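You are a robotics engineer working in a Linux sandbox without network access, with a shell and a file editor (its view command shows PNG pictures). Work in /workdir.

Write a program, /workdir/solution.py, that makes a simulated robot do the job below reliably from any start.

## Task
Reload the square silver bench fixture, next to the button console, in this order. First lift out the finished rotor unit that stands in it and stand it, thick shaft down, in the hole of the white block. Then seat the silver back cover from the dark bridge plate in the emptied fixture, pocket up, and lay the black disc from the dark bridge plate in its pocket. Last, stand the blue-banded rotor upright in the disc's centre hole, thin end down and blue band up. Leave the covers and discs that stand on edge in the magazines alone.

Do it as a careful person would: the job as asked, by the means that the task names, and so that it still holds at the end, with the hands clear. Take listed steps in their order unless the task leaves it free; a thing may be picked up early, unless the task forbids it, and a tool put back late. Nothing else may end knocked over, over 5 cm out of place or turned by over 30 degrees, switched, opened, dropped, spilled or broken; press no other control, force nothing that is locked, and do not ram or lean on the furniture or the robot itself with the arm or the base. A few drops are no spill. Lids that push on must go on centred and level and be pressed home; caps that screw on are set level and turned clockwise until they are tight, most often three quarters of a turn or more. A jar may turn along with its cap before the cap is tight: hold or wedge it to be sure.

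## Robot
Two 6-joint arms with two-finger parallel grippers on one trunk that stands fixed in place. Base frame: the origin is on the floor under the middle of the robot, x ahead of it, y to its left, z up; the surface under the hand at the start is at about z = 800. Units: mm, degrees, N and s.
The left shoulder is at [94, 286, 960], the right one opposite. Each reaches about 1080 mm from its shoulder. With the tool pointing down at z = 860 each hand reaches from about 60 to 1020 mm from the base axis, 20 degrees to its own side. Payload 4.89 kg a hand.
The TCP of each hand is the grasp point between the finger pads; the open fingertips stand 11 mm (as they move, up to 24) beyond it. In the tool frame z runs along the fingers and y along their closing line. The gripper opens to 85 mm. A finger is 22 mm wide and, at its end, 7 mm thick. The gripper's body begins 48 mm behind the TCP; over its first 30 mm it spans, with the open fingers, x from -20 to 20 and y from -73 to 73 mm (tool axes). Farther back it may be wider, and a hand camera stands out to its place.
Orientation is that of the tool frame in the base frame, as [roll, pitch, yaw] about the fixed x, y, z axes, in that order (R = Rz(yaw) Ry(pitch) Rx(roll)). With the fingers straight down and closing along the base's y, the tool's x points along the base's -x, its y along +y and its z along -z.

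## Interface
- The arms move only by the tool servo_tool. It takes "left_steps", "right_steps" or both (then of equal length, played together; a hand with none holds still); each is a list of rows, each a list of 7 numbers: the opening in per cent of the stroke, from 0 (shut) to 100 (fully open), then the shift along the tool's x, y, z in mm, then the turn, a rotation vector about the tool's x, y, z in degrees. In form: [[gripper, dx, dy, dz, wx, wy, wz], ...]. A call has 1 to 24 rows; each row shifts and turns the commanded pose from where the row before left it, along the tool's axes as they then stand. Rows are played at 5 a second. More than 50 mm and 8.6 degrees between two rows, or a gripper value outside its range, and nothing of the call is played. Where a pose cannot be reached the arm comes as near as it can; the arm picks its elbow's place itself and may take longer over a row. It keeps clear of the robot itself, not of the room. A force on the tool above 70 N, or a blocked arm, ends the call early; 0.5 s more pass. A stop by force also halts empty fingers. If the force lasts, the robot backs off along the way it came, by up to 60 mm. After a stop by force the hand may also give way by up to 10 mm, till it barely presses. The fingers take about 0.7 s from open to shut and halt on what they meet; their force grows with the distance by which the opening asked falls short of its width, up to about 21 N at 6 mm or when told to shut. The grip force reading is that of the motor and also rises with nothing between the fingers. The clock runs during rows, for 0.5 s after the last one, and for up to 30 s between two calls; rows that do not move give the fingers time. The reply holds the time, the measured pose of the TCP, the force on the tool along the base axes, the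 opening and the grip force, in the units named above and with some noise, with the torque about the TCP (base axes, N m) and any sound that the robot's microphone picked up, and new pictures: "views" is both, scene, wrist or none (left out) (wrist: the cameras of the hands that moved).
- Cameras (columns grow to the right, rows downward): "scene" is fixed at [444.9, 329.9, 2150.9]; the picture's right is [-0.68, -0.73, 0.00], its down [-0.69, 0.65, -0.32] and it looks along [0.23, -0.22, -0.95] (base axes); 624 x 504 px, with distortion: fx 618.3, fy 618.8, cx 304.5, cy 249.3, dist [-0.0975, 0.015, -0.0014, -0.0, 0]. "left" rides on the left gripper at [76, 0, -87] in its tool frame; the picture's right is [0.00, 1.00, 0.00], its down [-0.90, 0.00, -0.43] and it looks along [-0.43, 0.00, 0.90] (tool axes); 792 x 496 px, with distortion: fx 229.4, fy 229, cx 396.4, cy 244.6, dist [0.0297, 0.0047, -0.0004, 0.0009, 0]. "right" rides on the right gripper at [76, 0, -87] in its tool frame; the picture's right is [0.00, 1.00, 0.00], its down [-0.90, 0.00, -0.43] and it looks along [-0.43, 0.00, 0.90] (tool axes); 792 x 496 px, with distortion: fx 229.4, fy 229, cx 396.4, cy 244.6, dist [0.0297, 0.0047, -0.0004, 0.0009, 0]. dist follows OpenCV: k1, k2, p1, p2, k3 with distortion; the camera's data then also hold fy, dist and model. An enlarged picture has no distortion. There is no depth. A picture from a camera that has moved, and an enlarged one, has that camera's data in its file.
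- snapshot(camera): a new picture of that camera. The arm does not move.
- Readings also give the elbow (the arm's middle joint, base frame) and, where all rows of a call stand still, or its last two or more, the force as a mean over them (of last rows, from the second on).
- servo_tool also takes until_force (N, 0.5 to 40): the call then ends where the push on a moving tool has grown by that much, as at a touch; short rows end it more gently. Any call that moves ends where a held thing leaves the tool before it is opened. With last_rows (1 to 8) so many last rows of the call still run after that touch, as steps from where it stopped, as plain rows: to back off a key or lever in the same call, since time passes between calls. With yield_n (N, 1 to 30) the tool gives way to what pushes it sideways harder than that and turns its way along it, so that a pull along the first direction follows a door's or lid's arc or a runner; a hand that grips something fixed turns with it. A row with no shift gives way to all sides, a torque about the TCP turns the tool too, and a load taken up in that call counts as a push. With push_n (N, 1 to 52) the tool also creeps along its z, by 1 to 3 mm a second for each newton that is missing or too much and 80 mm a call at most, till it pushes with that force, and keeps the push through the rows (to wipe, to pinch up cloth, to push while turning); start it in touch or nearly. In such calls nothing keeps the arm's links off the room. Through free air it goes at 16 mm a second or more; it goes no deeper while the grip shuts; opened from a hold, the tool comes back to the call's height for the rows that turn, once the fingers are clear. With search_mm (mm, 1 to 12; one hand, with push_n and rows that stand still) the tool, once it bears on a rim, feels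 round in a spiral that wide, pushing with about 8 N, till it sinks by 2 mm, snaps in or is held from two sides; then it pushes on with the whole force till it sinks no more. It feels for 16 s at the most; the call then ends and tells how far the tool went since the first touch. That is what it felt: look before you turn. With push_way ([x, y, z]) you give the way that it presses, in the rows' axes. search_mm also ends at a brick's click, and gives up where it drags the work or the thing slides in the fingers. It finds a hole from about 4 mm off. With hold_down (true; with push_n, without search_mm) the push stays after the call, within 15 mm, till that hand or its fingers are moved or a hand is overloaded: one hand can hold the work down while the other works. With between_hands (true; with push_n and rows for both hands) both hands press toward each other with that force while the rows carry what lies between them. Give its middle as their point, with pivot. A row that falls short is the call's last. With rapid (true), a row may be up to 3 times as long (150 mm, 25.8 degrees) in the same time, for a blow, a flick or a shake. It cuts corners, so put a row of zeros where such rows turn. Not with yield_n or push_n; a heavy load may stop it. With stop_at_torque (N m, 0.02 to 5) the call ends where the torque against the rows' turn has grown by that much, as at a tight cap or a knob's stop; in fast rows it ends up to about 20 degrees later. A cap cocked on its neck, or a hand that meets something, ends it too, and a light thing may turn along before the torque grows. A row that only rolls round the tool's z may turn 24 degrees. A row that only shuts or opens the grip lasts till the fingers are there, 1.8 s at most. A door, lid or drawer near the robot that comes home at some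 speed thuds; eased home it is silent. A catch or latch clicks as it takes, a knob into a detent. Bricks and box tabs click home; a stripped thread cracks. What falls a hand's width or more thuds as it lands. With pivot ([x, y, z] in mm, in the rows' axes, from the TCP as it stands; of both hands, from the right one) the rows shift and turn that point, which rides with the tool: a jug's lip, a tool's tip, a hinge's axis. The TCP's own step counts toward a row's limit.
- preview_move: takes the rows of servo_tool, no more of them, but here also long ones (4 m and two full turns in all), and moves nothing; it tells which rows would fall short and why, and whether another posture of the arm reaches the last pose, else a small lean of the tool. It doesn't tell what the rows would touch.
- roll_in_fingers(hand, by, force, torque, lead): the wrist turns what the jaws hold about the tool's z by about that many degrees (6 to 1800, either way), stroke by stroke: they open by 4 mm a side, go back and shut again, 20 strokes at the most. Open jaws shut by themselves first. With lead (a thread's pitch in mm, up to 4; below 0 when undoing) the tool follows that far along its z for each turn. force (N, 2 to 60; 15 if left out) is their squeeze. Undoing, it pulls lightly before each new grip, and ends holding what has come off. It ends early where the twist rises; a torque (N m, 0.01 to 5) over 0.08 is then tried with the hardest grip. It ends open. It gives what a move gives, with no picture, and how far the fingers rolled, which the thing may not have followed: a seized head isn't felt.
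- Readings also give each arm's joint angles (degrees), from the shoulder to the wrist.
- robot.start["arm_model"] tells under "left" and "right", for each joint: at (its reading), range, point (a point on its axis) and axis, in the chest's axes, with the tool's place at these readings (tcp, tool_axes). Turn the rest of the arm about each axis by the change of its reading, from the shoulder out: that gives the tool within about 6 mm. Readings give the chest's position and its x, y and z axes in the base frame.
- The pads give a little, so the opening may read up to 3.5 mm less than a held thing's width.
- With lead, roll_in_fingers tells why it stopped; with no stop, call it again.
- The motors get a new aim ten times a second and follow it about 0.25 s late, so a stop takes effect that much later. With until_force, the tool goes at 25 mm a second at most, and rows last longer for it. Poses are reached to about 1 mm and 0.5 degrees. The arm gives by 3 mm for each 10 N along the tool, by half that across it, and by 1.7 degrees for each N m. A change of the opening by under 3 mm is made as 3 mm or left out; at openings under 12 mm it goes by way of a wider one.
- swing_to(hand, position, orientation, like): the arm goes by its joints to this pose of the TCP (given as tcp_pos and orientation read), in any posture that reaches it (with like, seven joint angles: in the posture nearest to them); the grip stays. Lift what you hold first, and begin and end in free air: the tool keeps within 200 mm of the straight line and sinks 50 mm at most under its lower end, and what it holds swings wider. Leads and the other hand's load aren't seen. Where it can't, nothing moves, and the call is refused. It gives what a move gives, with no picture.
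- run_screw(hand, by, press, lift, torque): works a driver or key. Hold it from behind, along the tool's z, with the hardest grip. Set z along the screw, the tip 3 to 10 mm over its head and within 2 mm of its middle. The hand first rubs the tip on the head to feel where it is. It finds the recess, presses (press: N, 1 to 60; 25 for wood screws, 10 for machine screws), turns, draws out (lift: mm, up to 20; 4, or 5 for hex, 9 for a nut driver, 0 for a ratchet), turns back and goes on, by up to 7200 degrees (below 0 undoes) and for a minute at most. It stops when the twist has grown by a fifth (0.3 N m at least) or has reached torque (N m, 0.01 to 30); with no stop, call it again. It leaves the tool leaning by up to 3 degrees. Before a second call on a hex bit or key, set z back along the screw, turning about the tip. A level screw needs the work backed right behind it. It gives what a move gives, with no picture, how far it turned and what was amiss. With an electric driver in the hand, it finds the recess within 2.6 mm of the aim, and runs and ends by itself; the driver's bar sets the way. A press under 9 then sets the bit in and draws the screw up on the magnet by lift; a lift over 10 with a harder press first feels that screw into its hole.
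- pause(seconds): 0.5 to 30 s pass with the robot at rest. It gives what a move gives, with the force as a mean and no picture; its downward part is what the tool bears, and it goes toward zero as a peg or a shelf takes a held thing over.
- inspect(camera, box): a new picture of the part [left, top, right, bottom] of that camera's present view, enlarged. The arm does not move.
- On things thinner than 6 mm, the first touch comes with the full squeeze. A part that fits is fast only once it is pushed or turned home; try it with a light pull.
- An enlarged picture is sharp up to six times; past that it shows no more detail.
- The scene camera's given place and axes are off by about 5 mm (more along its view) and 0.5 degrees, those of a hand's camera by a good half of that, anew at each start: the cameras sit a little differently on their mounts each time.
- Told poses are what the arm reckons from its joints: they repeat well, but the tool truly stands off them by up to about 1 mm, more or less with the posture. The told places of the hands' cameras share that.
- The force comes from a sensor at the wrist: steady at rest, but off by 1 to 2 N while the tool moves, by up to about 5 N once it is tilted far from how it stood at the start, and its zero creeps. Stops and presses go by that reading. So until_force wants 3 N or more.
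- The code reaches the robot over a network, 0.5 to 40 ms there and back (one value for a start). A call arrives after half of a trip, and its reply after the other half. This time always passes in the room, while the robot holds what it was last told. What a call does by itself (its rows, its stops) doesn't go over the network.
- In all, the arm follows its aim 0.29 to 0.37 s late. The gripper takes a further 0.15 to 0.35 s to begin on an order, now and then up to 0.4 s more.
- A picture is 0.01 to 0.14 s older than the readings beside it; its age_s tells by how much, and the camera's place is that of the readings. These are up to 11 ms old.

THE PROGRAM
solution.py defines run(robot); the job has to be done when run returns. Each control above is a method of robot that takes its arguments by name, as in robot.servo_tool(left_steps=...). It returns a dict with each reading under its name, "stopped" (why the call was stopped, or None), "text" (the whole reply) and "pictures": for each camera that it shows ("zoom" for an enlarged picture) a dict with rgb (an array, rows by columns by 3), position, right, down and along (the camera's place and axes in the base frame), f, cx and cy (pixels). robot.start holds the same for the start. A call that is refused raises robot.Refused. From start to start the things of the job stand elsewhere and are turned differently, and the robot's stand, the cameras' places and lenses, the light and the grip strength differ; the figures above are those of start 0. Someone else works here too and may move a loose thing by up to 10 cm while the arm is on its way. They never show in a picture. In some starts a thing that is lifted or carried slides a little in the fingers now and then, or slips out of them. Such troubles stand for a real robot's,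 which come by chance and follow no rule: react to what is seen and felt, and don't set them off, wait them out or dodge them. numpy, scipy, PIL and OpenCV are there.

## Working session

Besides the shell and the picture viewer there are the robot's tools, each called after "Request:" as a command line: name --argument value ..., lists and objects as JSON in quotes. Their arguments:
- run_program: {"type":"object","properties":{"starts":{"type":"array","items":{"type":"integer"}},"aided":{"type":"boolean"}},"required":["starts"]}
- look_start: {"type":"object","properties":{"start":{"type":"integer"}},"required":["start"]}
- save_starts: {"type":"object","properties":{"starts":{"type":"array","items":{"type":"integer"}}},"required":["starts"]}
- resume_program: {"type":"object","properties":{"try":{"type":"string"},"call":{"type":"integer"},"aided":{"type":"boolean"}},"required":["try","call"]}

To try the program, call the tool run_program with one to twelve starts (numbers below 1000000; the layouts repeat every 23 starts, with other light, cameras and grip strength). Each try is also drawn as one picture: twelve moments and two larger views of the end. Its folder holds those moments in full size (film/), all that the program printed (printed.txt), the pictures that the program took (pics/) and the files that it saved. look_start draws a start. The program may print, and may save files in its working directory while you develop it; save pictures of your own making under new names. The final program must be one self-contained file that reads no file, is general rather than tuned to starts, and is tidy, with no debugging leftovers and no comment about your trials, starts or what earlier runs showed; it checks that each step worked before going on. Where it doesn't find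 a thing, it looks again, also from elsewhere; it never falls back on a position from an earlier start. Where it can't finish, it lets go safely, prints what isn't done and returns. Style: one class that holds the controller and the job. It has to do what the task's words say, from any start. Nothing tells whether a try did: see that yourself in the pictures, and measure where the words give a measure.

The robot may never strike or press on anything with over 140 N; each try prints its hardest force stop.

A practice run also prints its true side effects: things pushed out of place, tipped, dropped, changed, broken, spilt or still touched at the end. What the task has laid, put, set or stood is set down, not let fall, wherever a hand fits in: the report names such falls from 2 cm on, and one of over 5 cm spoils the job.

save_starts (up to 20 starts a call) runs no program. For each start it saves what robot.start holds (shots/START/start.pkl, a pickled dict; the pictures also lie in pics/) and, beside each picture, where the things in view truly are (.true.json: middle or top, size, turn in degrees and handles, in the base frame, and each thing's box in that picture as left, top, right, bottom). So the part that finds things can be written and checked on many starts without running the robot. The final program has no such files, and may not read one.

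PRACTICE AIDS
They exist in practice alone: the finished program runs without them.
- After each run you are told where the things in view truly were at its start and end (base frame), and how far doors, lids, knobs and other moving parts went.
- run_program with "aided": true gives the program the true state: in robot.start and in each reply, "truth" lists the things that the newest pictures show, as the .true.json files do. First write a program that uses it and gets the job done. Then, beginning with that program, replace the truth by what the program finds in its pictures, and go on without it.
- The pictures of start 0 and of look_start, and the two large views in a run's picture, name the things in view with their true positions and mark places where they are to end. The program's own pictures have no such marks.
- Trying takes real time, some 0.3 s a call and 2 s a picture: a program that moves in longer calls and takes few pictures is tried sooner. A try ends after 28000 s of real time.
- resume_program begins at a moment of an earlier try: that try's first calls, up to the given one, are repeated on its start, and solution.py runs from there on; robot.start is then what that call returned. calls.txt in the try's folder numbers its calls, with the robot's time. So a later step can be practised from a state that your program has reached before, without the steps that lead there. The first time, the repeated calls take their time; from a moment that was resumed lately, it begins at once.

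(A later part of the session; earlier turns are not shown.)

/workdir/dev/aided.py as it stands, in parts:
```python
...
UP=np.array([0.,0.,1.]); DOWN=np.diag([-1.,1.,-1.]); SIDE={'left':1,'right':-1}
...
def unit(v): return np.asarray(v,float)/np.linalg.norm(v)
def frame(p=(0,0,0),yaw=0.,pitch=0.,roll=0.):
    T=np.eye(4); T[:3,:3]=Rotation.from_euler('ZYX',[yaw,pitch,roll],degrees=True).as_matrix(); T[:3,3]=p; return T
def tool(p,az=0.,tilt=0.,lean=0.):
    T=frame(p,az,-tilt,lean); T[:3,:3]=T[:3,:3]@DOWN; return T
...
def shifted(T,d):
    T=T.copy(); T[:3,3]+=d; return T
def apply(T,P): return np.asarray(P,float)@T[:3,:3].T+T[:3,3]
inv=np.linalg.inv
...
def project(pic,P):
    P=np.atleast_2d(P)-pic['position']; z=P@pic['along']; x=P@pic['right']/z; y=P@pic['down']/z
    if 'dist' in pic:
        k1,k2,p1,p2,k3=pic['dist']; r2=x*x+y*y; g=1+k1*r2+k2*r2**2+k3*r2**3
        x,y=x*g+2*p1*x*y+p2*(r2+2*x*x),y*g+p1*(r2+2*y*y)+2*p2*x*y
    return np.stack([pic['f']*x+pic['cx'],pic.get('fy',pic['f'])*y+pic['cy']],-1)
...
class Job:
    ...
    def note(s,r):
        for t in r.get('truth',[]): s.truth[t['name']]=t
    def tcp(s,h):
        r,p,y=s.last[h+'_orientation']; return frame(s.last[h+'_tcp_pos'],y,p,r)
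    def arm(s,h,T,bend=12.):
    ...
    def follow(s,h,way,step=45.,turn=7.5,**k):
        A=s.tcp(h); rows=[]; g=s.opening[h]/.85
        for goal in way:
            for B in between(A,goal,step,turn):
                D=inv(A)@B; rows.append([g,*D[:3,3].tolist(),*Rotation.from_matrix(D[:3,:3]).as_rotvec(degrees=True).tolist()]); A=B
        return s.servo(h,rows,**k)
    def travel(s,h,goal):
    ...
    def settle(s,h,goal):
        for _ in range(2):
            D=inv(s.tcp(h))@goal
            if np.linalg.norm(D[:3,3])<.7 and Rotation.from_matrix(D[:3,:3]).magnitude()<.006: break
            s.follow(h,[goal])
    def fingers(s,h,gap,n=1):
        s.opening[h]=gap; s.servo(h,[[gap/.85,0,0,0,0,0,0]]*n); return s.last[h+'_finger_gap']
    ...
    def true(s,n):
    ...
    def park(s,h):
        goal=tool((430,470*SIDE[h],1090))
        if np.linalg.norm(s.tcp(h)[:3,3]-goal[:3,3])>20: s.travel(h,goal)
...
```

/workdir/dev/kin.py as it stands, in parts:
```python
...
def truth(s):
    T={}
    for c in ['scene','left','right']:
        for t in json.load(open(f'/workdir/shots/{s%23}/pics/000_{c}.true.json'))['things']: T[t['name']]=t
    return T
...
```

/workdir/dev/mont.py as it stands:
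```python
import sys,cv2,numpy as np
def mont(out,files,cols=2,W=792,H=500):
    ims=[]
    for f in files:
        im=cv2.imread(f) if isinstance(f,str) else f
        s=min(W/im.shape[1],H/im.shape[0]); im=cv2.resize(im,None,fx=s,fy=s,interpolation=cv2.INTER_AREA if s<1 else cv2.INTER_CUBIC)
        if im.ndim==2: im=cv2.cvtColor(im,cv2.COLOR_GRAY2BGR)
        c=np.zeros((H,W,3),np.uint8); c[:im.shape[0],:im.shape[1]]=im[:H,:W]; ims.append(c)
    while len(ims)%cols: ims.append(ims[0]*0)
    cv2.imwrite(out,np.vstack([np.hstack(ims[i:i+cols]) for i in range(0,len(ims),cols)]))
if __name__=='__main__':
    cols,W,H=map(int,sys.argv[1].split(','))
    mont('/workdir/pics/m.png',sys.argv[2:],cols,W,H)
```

```bash
cd /workdir; for s in 0 1 2 4 5 7; do echo "== $s"; grep -v -e 'touch' -e opened -e '   gap' runs/007_start$s/log.txt | sed -e 's/ F \[.*//' | awk -v s=$s '(s==0||s==5||/rotor|LOST|LIES|MOVED|TROUBLE|stopped|held unit/)' | cut -c1-190; done; grep -A1 -B1 lifted runs/007_start1/log.txt | tail -8
```

```text
== 0
plan unit right [ 0. 46.  0.] room 94.7
   stopped: stopped in row 5 (right hand): the held thing left the tool; the commanded pose is now the measured  [552.2, 124.4, 986.8] [-0.5, -2.5, -1.9] 62.9
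LOST unit t 26.0 at [550.7 124.9 839.8]
   LIES {'name': 'pressed rotor unit', 'centre': [553.0, 123.0, 884.0], 'size': [59.0, 59.0, 160.0], 'yaw': -89.0, 'tilt': 0, 'foot_top_z': [804.0, 964.0]}
plan unit right [ 0. 46.  0.] room 93.7
   lifted 79.9
   stopped: stopped in row 5 (right hand): the held thing left the tool; the commanded pose is now the measured  [645.9, 39.8, 1000.1] [-0.7, -2.3, -1.5] 15.1
LOST unit t 54.6 at [643.6  40.7 854.2]
   LIES {'name': 'pressed rotor unit', 'centre': [625.0, 105.0, 837.0], 'size': [59.0, 59.0, 160.0], 'yaw': -82.0, 'tilt': 86, 'foot_top_z': [793.0, 881.0]}
TROUBLE fallen
== 1
   held unit off by [ 1.4  1.5 -2. ] tilt 1 yaw -85.0 exp 5.0 gap 80.0
   held unit off by [ 0.5 -0.3 -6. ] tilt 2 yaw -85.0 exp 5.1 gap 80.0
   stopped: stopped in row 1 (left hand): the held thing left the tool; the commanded pose is now the measured o [548.8, 25.6, 883.2] [1.4, 0.9, -1.1] 69.2
LOST cover t 90.8 at [549.2  25.1 855.6]
   LIES {'name': 'back cover', 'centre': [554.0, 25.0, 836.0], 'size': [80.0, 80.0, 24.0], 'yaw': 0.0, 'tilt': 5, 'foot_top_z': [820.0, 851.0]}
   disc MOVED by 9.1 [549.  25. 842.] [548.  25. 833.] -15.000000000000002 -15.999999999999996
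plan rotor right [0. 8. 0.] room 48.0
   held rotor off by [-0.2  0.9 -0.5] tilt 90 yaw -1.0 exp -90.1 gap 39.2
   held rotor off by [-0.1  0.7 -0.3] tilt 90 yaw -2.0 exp -116.3 gap 39.2
   put rotor height over seat [ 0.4  0.4 -0.2] [0.0, -0.4, -5.6] True
plan rotor left [ 90. -45.  -0.] room 26.1
   held rotor off by [ 0.7 -1.1  0.3] tilt 0 yaw -49.0 exp -39.9 gap 39.6
   held rotor off by [-0.7  0.2  0.1] tilt 0 yaw -49.0 exp -40.0 gap 39.6
   put rotor height over seat [ 0.1  0.7 -0.5] [1.7, 1.2, -6.1] True
== 2
   held unit off by [ 1.   0.7 -0.1] tilt 0 yaw -78.0 exp 14.9 gap 80.8
   held unit off by [-0.5 -0.1 -0.4] tilt 0 yaw -78.0 exp 15.0 gap 80.8
   disc MOVED by 9.1 [550. 175. 842.] [550. 176. 833.] -149.99999999999997 -150.0
plan rotor right [ 0. 20.  0.] room 44.1
   held rotor off by [-0.1  1.  -0.2] tilt 90 yaw -3.0 exp -76.7 gap 39.2
   held rotor off by [ 0.  -0.9  0. ] tilt 90 yaw 0.0 exp -180.0 gap 39.2
   put rotor height over seat [0.3 0.3 0.6] [0.8, -1.2, -5.6] True
plan rotor left [ 90. -45.  -0.] room 26.1
   held rotor off by [ 5.8 -2.7  0.6] tilt 12 yaw -39.0 exp -29.8 gap 39.7
   held rotor off by [0.2 0.1 0. ] tilt 12 yaw -39.0 exp -29.8 gap 39.7
   put rotor height over seat [-0.3  0.2 23.3] [3.1, 0.8, -6.8] True
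   rotor MOVED by 43.5 [550. 176. 818.] [592.4 185.4 821. ] -30.00000000000003 -14.036243467926479
== 4
   held unit off by [ 0.8 -0.3  0.2] tilt 0 yaw -77.0 exp 14.7 gap 80.4
   held unit off by [ 0.  -0.1 -0.2] tilt 0 yaw -77.0 exp 15.2 gap 80.4
   disc MOVED by 9.0 [550. 225. 842.] [550. 225. 833.] -179.0 -178.0
plan rotor left [ 0. 20.  0.] room 44.1
   held rotor off by [0.  1.3 0.5] tilt 90 yaw -180.0 exp -92.4 gap 39.2
   held rotor off by [-0.5 -0.1 -0.7] tilt 90 yaw 179.0 exp 114.9 gap 39.2
   put rotor height over seat [ 0.9 -0.2 -0.4] [0.2, -0.2, -5.1] True
plan rotor left [-90. -45.   0.] room 26.1
   held rotor off by [1.7 0.6 1. ] tilt 3 yaw -29.0 exp -20.4 gap 39.6
   held rotor off by [-0.2 -0.  -1. ] tilt 3 yaw -29.0 exp -19.9 gap 39.6
   put rotor height over seat [-0.1 -0.5 23.2] [2.4, -0.3, -4.5] True
   rotor MOVED by 59.5 [550. 225. 818.] [591.3 267.7 821. ] -19.999999999999993 -26.56505117707799
== 5
plan unit right [ 0. 46.  0.] room 94.7
   lifted 80.1
TROUBLE no pose to put unit
== 7
   held unit off by [-0.3  0.2 -0.3] tilt 0 yaw -83.0 exp 9.8 gap 79.9
   held unit off by [ 0.6  0.1 -0.1] tilt 0 yaw -82.0 exp 10.3 gap 79.9
   disc MOVED by 9.0 [550.  74. 842.] [550.  74. 833.] 180.0 -180.0
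plan rotor right [0. 8. 0.] room 15.4
   held rotor off by [ 0.2  0.9 -0.4] tilt 90 yaw -1.0 exp -134.8 gap 39.2
   held rotor off by [-0.3 -0.8  0.3] tilt 90 yaw -1.0 exp -135.4 gap 39.2
   put rotor height over seat [ 0.4 -0.1  0.1] [-1.0, -0.1, -5.9] True
plan rotor left [ 90. -45.  -0.] room 26.1
   held rotor off by [-1.1 -0.3 -1.5] tilt 0 yaw -49.0 exp -39.7 gap 39.6
   held rotor off by [-0.1 -0.4  0.7] tilt 0 yaw -49.0 exp -39.7 gap 39.6
   put rotor height over seat [ 0.6 -0.6  0. ] [0.4, 0.1, -7.4] True
--
   gap 39.2 37.1 F [-2.2, -0.5, 0.7] T [0.01, -0.06, 0.01]
   lifted 39.2 F [0.7, 0.6, -8.2] T [-0.1, 0.11, -0.01] None
   held rotor off by [-0.2  0.9 -0.5] tilt 90 yaw -1.0 exp -90.1 gap 39.2 F [0.4, 0.3, -7.3] T [-0.09, 0.06, 0.0]
--
   gap 39.6 36.8 F [0.1, 1.2, 1.3] T [0.24, 0.07, -0.02]
   lifted 39.6 F [1.1, 0.5, -7.2] T [0.01, 0.1, -0.09] None
   held rotor off by [ 0.7 -1.1  0.3] tilt 0 yaw -49.0 exp -39.9 gap 39.6 F [0.8, 0.6, -7.6] T [-0.02, 0.11, -0.06]
```

```bash
cd /workdir; cat > dev/e3.py <<'E'
def run(robot):
    s=Job(robot); h='right'
    for n in('fixture','unit','cover','disc','rotor'): s.at[n]=s.true(n)
    s.park('left')
    s.travel(h,tool((480,-100,1050),0,30)); 
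    G=tool((0,0,87),0,65)@frame((0,0,-10)); T=s.at['unit']@G
    s.opening[h]=70
    s.follow(h,[shifted(T@frame((0,0,-90)),60*UP),T@frame((0,0,-90))]); s.follow(h,[T],8,until_force=8); s.settle(h,T)
    v=robot.snapshot(camera='scene')
    s.follow('left',[tool((380,420,1000),-90,55)]); robot.snapshot(camera='left')
    print('gap',s.fingers(h,0),s.fingers(h,0,2)); G=inv(s.tcp(h))@s.at['unit']
    def log(tag):
        s.note(robot.snapshot(camera='scene')); t=s.truth['pressed rotor unit']
        print(tag,s.last['t'],'off',np.array(t['centre'])-apply(s.tcp(h)@G,(0,0,80)),'tilt',t['tilt'],s.last[h+'_finger_gap'],s.last[h+'_wrist_force'])
    try:
        s.follow(h,[shifted(T,40*UP)],8); log('lift')
        for i in range(8):
            s.follow(h,[shifted(T,[160,0,40])],30); log('out')
            s.follow(h,[shifted(T,[0,0,40])],30); log('back')
    except Lost: log('lost'); s.fingers(h,85,5); log('lost')
E
cat dev/aided.py dev/e3.py > solution.py
```

```text
(no output)
```

Request:
run_program --starts '[0,0,1]' --aided true

```text
start 0: the program ran to its end; ended at 38 s after 29 calls; force stops 0; side effects: none; picture: runs/008_start0/film.png
truly, at the start (base frame, mm): pressed rotor unit middle [550.0, 125.0, 884.0], turned -90.0 degrees; unit stand well top [889.0, -185.0, 812.0], turned -36.0 degrees; back cover middle [1004.0, 216.0, 818.0], turned -179.0 degrees; bench fixture nest top [550.0, 125.0, 820.0], turned -90.0 degrees; inertia disc middle [850.0, 306.0, 810.0], turned -64.0 degrees; back cover pocket top [1004.0, 216.0, 819.0], turned 169.0 degrees; blue banded rotor middle [950.0, -70.0, 826.0], turned -90.0 degrees; inertia disc bore top [850.0, 306.0, 791.0], turned -76.0 degrees; press power switch middle [526.0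, -200.0, 844.0], turned to 90.0 degrees (shut 0.0, open 90.0); counter reset button middle [522.0, -150.0, 839.0], slid to -0.0 (shut 0.0, open 4.0); red emergency stop middle [565.0, -255.0, 858.0], slid to 0.0 (shut 0.0, open 8.0); press button middle [522.0, -100.0, 839.0], slid to -0.0 (shut 0.0, open 4.0); back button middle [522.0, -50.0, 839.0], slid to -0.0 (shut 0.0, open 4.0); index button middle [522.0, 0.0, 839.0], slid to -0.0 (shut 0.0, open 4.0); back cover of the pressed unit middle [550.0, 125.0, 947.0], turned to 0.0 degrees (shut 0.0, open 360.0); green rack middle [545.0, -440.0, 811.0], turned -90.0 degrees
truly, at the end (base frame, mm): pressed rotor unit middle [714.0, 152.0, 827.0], turned -80.0 degrees; unit stand well top [889.0, -185.0, 812.0], turned -36.0 degrees; back cover middle [1004.0, 216.0, 818.0], turned -179.0 degrees; bench fixture nest top [550.0, 125.0, 820.0], turned -90.0 degrees; inertia disc middle [850.0, 306.0, 810.0], turned -64.0 degrees; back cover pocket top [1004.0, 216.0, 819.0], turned 169.0 degrees; blue banded rotor middle [950.0, -70.0, 826.0], turned -90.0 degrees; inertia disc bore top [850.0, 306.0, 791.0], turned -76.0 degrees; index button middle [522.0, 0.0, 839.0], slid to -0.0 (shut 0.0, open 4.0); back button middle [522.0, -50.0, 839.0], slid to -0.0 (shut 0.0, open 4.0); back cover of the pressed unit middle [774.0, 164.0, 842.0], turned to 7.5 degrees (shut 0.0, open 360.0); press button middle [522.0, -100.0, 839.0], slid to -0.0 (shut 0.0, open 4.0); counter reset button middle [522.0, -150.0, 839.0], slid to -0.0 (shut 0.0, open 4.0); press power switch middle [526.0, -200.0, 844.0], turned to 90.0 degrees (shut 0.0, open 90.0); red emergency stop middle [565.0, -255.0, 858.0], slid to 0.0 (shut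 0.0, open 8.0)
truly, parts that move: press power switch turns from 0 (shut) to 90 (open) degrees: 90 at the start, 90 to 90 on the way, 90 at the end; counter reset button slides from 0 (shut) to 4 (open) mm: -0 at the start, -0 to -0 on the way, -0 at the end; red emergency stop slides from 0 (shut) to 8 (open) mm: 0 at the start, 0 to 0 on the way, 0 at the end; press button slides from 0 (shut) to 4 (open) mm: -0 at the start, -0 to -0 on the way, -0 at the end; back button slides from 0 (shut) to 4 (open) mm: -0 at the start, -0 to -0 on the way, -0 at the end; index button slides from 0 (shut) to 4 (open) mm: -0 at the start, -0 to -0 on the way, -0 at the end; back cover of the pressed unit turns from 0 (shut) to 360 (open) degrees: 0 at the start, -0.2 to 7.5 on the way, 7.5 at the end
gap 39.6 39.6
lift 21.9 off [-0.1  0.2  0.1] tilt 0 39.6 [-1.3, -3.3, -14.4]
out 23.9 off [0.5 0.3 0.4] tilt 0 39.6 [-1.5, -3.2, -14.5]
back 26.0 off [-0.2 -0.3  0. ] tilt 0 39.6 [-1.0, -2.9, -14.3]
out 28.8 off [ 0.1  0.7 -0.2] tilt 0 39.6 [-1.6, -3.2, -14.8]
back 30.9 off [-0.1  0.1  0.6] tilt 0 39.6 [-1.1, -3.1, -14.6]
out 32.8 off [0.4 0.4 0.4] tilt 0 39.6 [-1.4, -3.1, -14.5]
   stopped: stopped in row 6 (right hand): the held thing left the tool; the commanded pose is now the measured  [560.6, 125.9, 936.5] [-0.6, -3.4, -2.6] 0.0
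lost 34.5 off [144.2  26.2 -97.7] tilt 77 0.0 [-0.6, -3.4, -2.6]
lost 38.1 off [144.2  26.  -96.8] tilt 77 84.7 [-1.2, -3.3, -1.9]

start 1: the program ran to its end; ended at 35 s after 24 calls; force stops 0; side effects: none; picture: runs/008_start1/film.png
truly, at the start (base frame, mm): pressed rotor unit middle [550.0, 25.0, 884.0], turned -90.0 degrees; unit stand well top [1037.0, -329.0, 812.0], turned -63.0 degrees; back cover middle [1033.0, 95.0, 818.0], turned -38.0 degrees; bench fixture nest top [550.0, 25.0, 820.0], turned -90.0 degrees; inertia disc middle [1010.0, 257.0, 810.0], turned 34.0 degrees; back cover pocket top [1033.0, 95.0, 819.0], turned -50.0 degrees; blue banded rotor middle [950.0, -170.0, 826.0], turned -90.0 degrees; inertia disc bore top [1010.0, 257.0, 791.0], turned 22.0 degrees; back cover of the pressed unit middle [550.0, 25.0, 947.0], turned to 0.0 degrees (shut 0.0, open 360.0); press button middle [522.0, -200.0, 839.0], slid to -0.0 (shut 0.0, open 4.0); back button middle [522.0, -150.0, 839.0], slid to -0.0 (shut 0.0, open 4.0); counter reset button middle [522.0, -250.0, 839.0], slid to -0.0 (shut 0.0, open 4.0); index button middle [522.0, -100.0, 839.0], slid to -0.0 (shut 0.0, open 4.0); press power switch middle [526.0, -300.0, 844.0], turned to 90.0 degrees (shut 0.0, open 90.0); red emergency stop middle [565.0, -355.0, 858.0], slid to 0.0 (shut 0.0, open 8.0)
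truly, at the end (base frame, mm): pressed rotor unit middle [655.0, 100.0, 828.0], turned -41.0 degrees; unit stand well top [1037.0, -329.0, 812.0], turned -63.0 degrees; back cover middle [1033.0, 95.0, 818.0], turned -38.0 degrees; bench fixture nest top [550.0, 25.0, 820.0], turned -90.0 degrees; inertia disc middle [1010.0, 257.0, 810.0], turned 34.0 degrees; back cover pocket top [1033.0, 95.0, 819.0], turned -50.0 degrees; blue banded rotor middle [950.0, -170.0, 826.0], turned -90.0 degrees; inertia disc bore top [1010.0, 257.0, 791.0], turned 22.0 degrees; back cover of the pressed unit middle [687.0, 153.0, 843.0], turned to 37.3 degrees (shut 0.0, open 360.0); index button middle [522.0, -100.0, 839.0], slid to -0.0 (shut 0.0, open 4.0); back button middle [522.0, -150.0, 839.0], slid to -0.0 (shut 0.0, open 4.0); press button middle [522.0, -200.0, 839.0], slid to -0.0 (shut 0.0, open 4.0); counter reset button middle [522.0, -250.0, 839.0], slid to -0.0 (shut 0.0, open 4.0); press power switch middle [526.0, -300.0, 844.0], turned to 90.0 degrees (shut 0.0, open 90.0); red emergency stop middle [565.0, -355.0, 858.0], slid to 0.0 (shut 0.0, open 8.0); rotor middle [552.0, 810.0, 884.0], turned -16.0 degrees
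truly, parts that move: back cover of the pressed unit turns from 0 (shut) to 360 (open) degrees: 0 at the start, -0.2 to 39.3 on the way, 37.3 at the end; press button slides from 0 (shut) to 4 (open) mm: -0 at the start, -0 to -0 on the way, -0 at the end; back button slides from 0 (shut) to 4 (open) mm: -0 at the start, -0 to -0 on the way, -0 at the end; counter reset button slides from 0 (shut) to 4 (open) mm: -0 at the start, -0 to -0 on the way, -0 at the end; index button slides from 0 (shut) to 4 (open) mm: -0 at the start, -0 to -0 on the way, -0 at the end; press power switch turns from 0 (shut) to 90 (open) degrees: 90 at the start, 90 to 90 on the way, 90 at the end; red emergency stop slides from 0 (shut) to 8 (open) mm: 0 at the start, 0 to 0 on the way, 0 at the end
gap 39.6 39.6
lift 20.6 off [-0.1  0.8 -0.3] tilt 0 39.6 [0.6, 0.5, -13.0]
out 23.5 off [ 0.1  0.8 -0. ] tilt 0 39.6 [0.5, 0.5, -12.7]
back 26.5 off [0.1 1.  0.5] tilt 0 39.6 [0.6, 0.8, -12.8]
out 28.5 off [-1.2  0.9 -8.8] tilt 3 39.2 [0.1, 0.3, -12.6]
back 30.4 off [ -0.9   0.1 -11.7] tilt 6 39.2 [0.6, 0.5, -12.6]
   stopped: stopped in row 6 (right hand): the held thing left the tool; the commanded pose is now the measured  [701.1, 25.4, 936.6] [0.6, 0.5, -0.8] 28.4
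lost 32.5 off [-18.6 -17.6 -97.2] tilt 77 28.4 [0.6, 0.5, -0.8]
lost 35.2 off [-54.6  74.5 -98.4] tilt 77 84.8 [0.1, 0.4, -0.9]
```

```bash
cd /workdir/runs; ls 008_start0/pics | grep png | head -8 | tr '\n' ' '; python3 ../dev/mont.py 2,792,500 $(ls 008_start0/pics/*left.png | sed -n 2p) $(ls 008_start0/pics/*scene.png | sed -n 2p) $(ls 008_start0/pics/*scene.png | tail -1)  $(ls 007_start0/pics/*zoom.png | tail -1); cat $(ls 008_start0/pics/*left.json | sed -n 2p)
```

```text
000_left.png 000_right.png 000_scene.png 011_scene.png 013_left.png 018_scene.png 020_scene.png 022_scene.png {"position": [378.5, 535.5, 987.5], "right": [1.0, 0.0023, -0.0004], "down": [0.0008, -0.1659, 0.9861], "along": [0.0021, -0.9861, -0.1659], "f": 229.4, "cx": 396.4, "cy": 244.6, "fy": 229.0, "dist": [0.0297, 0.0047, -0.0004, 0.0009, 0], "model": "radial", "age_s": 0.035}
```

View /workdir/pics/m.png

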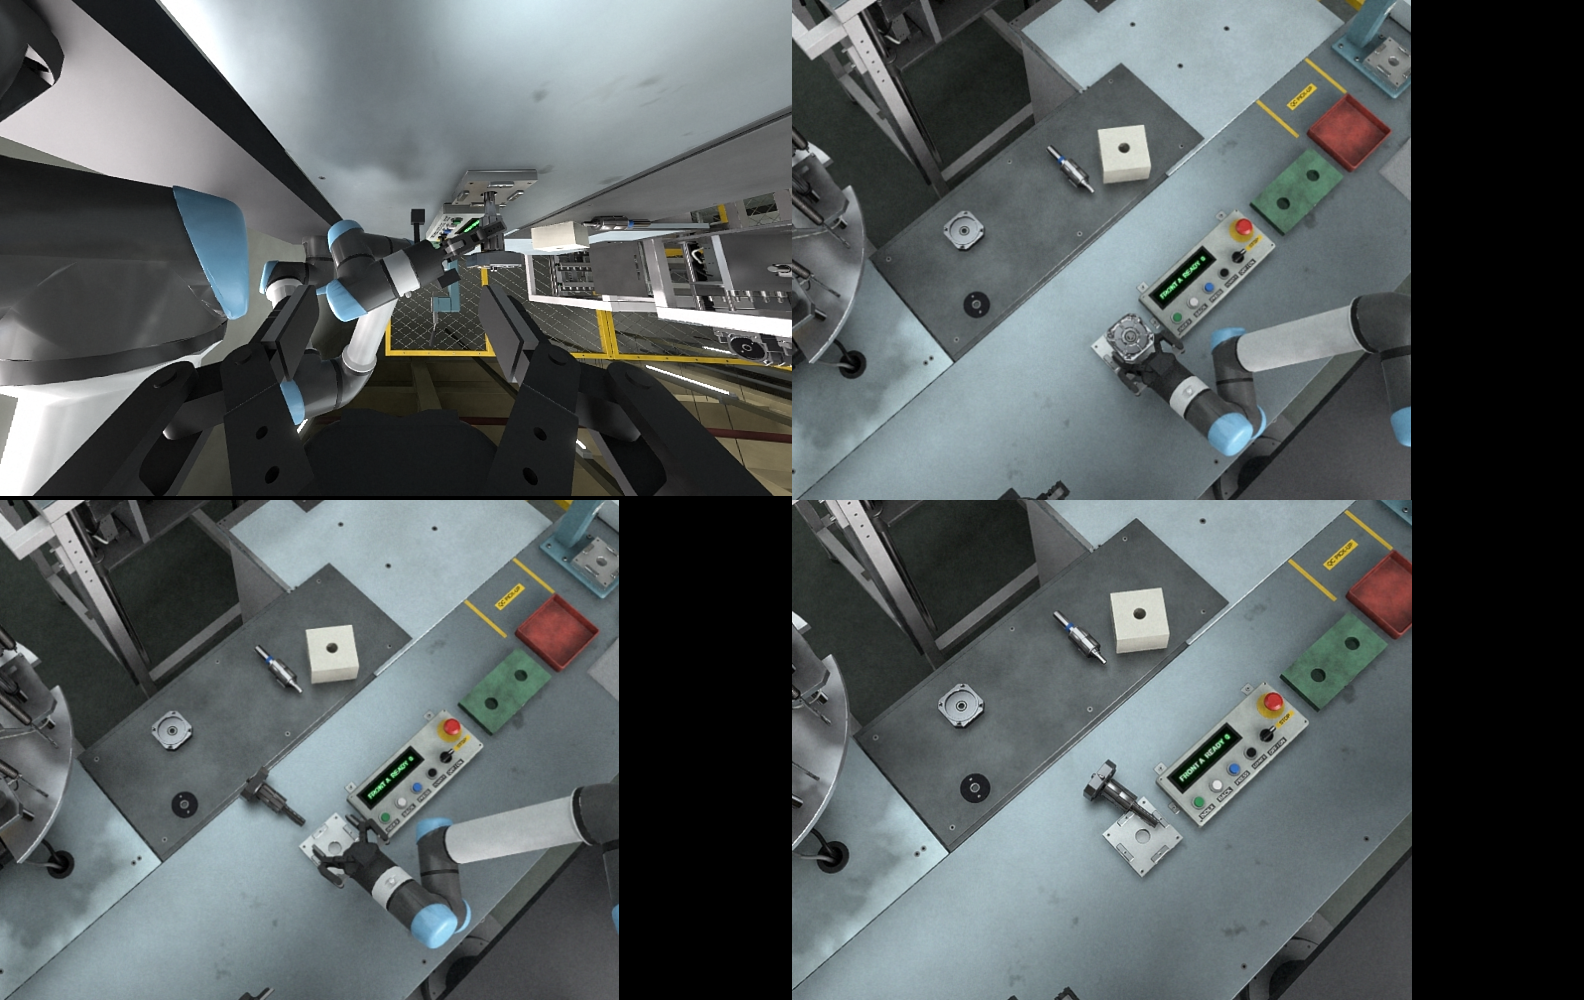

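```bash
cd /workdir; python3 - <<'E'
import sys,json; sys.path.insert(0,'/workdir/dev')
from aided import *
class R: start=pickle.load(open('/workdir/shots/0/start.pkl','rb'))
j=Job(R); T=frame((550,125,804))@tool((0,0,87),0,65)@frame((0,0,-10))
L=j.arm('right',T); W,w2,_,w1,f1,f2=L[:,:3]; w=unit(W-w2); v=unit(w1-w2); t=T[:3,2]
print(L)
S=[(W-20*t,42),(W,42),(w2,42),(w2-22*w,42),(w1,42),(w1+22*v,42),(f1,40),(f2,40)]
out=[]
for n,box in (('013_left',(240,170,540,400)),('011_scene',(280,280,580,504))):
    p={k:np.array(v) if isinstance(v,list) else v for k,v in json.load(open(f'runs/008_start0/pics/{n}.json')).items()}; im=cv2.imread(f'runs/008_start0/pics/{n}.png')
    im=cv2.resize(im[box[1]:box[1]+220,box[0]:box[2]],None,fx=3,fy=3,interpolation=cv2.INTER_CUBIC)
    for P,r in S:
        q=(project(p,P)[0]-box[:2]+.5)*3; cv2.circle(im,tuple(q.astype(int)),int(3*r*p['f']/((P-p['position'])@p['along'])),(0,0,255),1)
    out.append(im)
cv2.imwrite('pics/m.png',np.hstack(out))
E
```

```text
[[ 321.6  125.   997.5   58. ]
 [ 284.3   78.   917.5   58. ]
 [ 334.    38.5  917.5   58. ]
 [ 383.7   -1.   917.5   58. ]
 [ 357.   -34.6  983.1   58. ]
 [ 330.3  -68.2 1048.7   58. ]]
```

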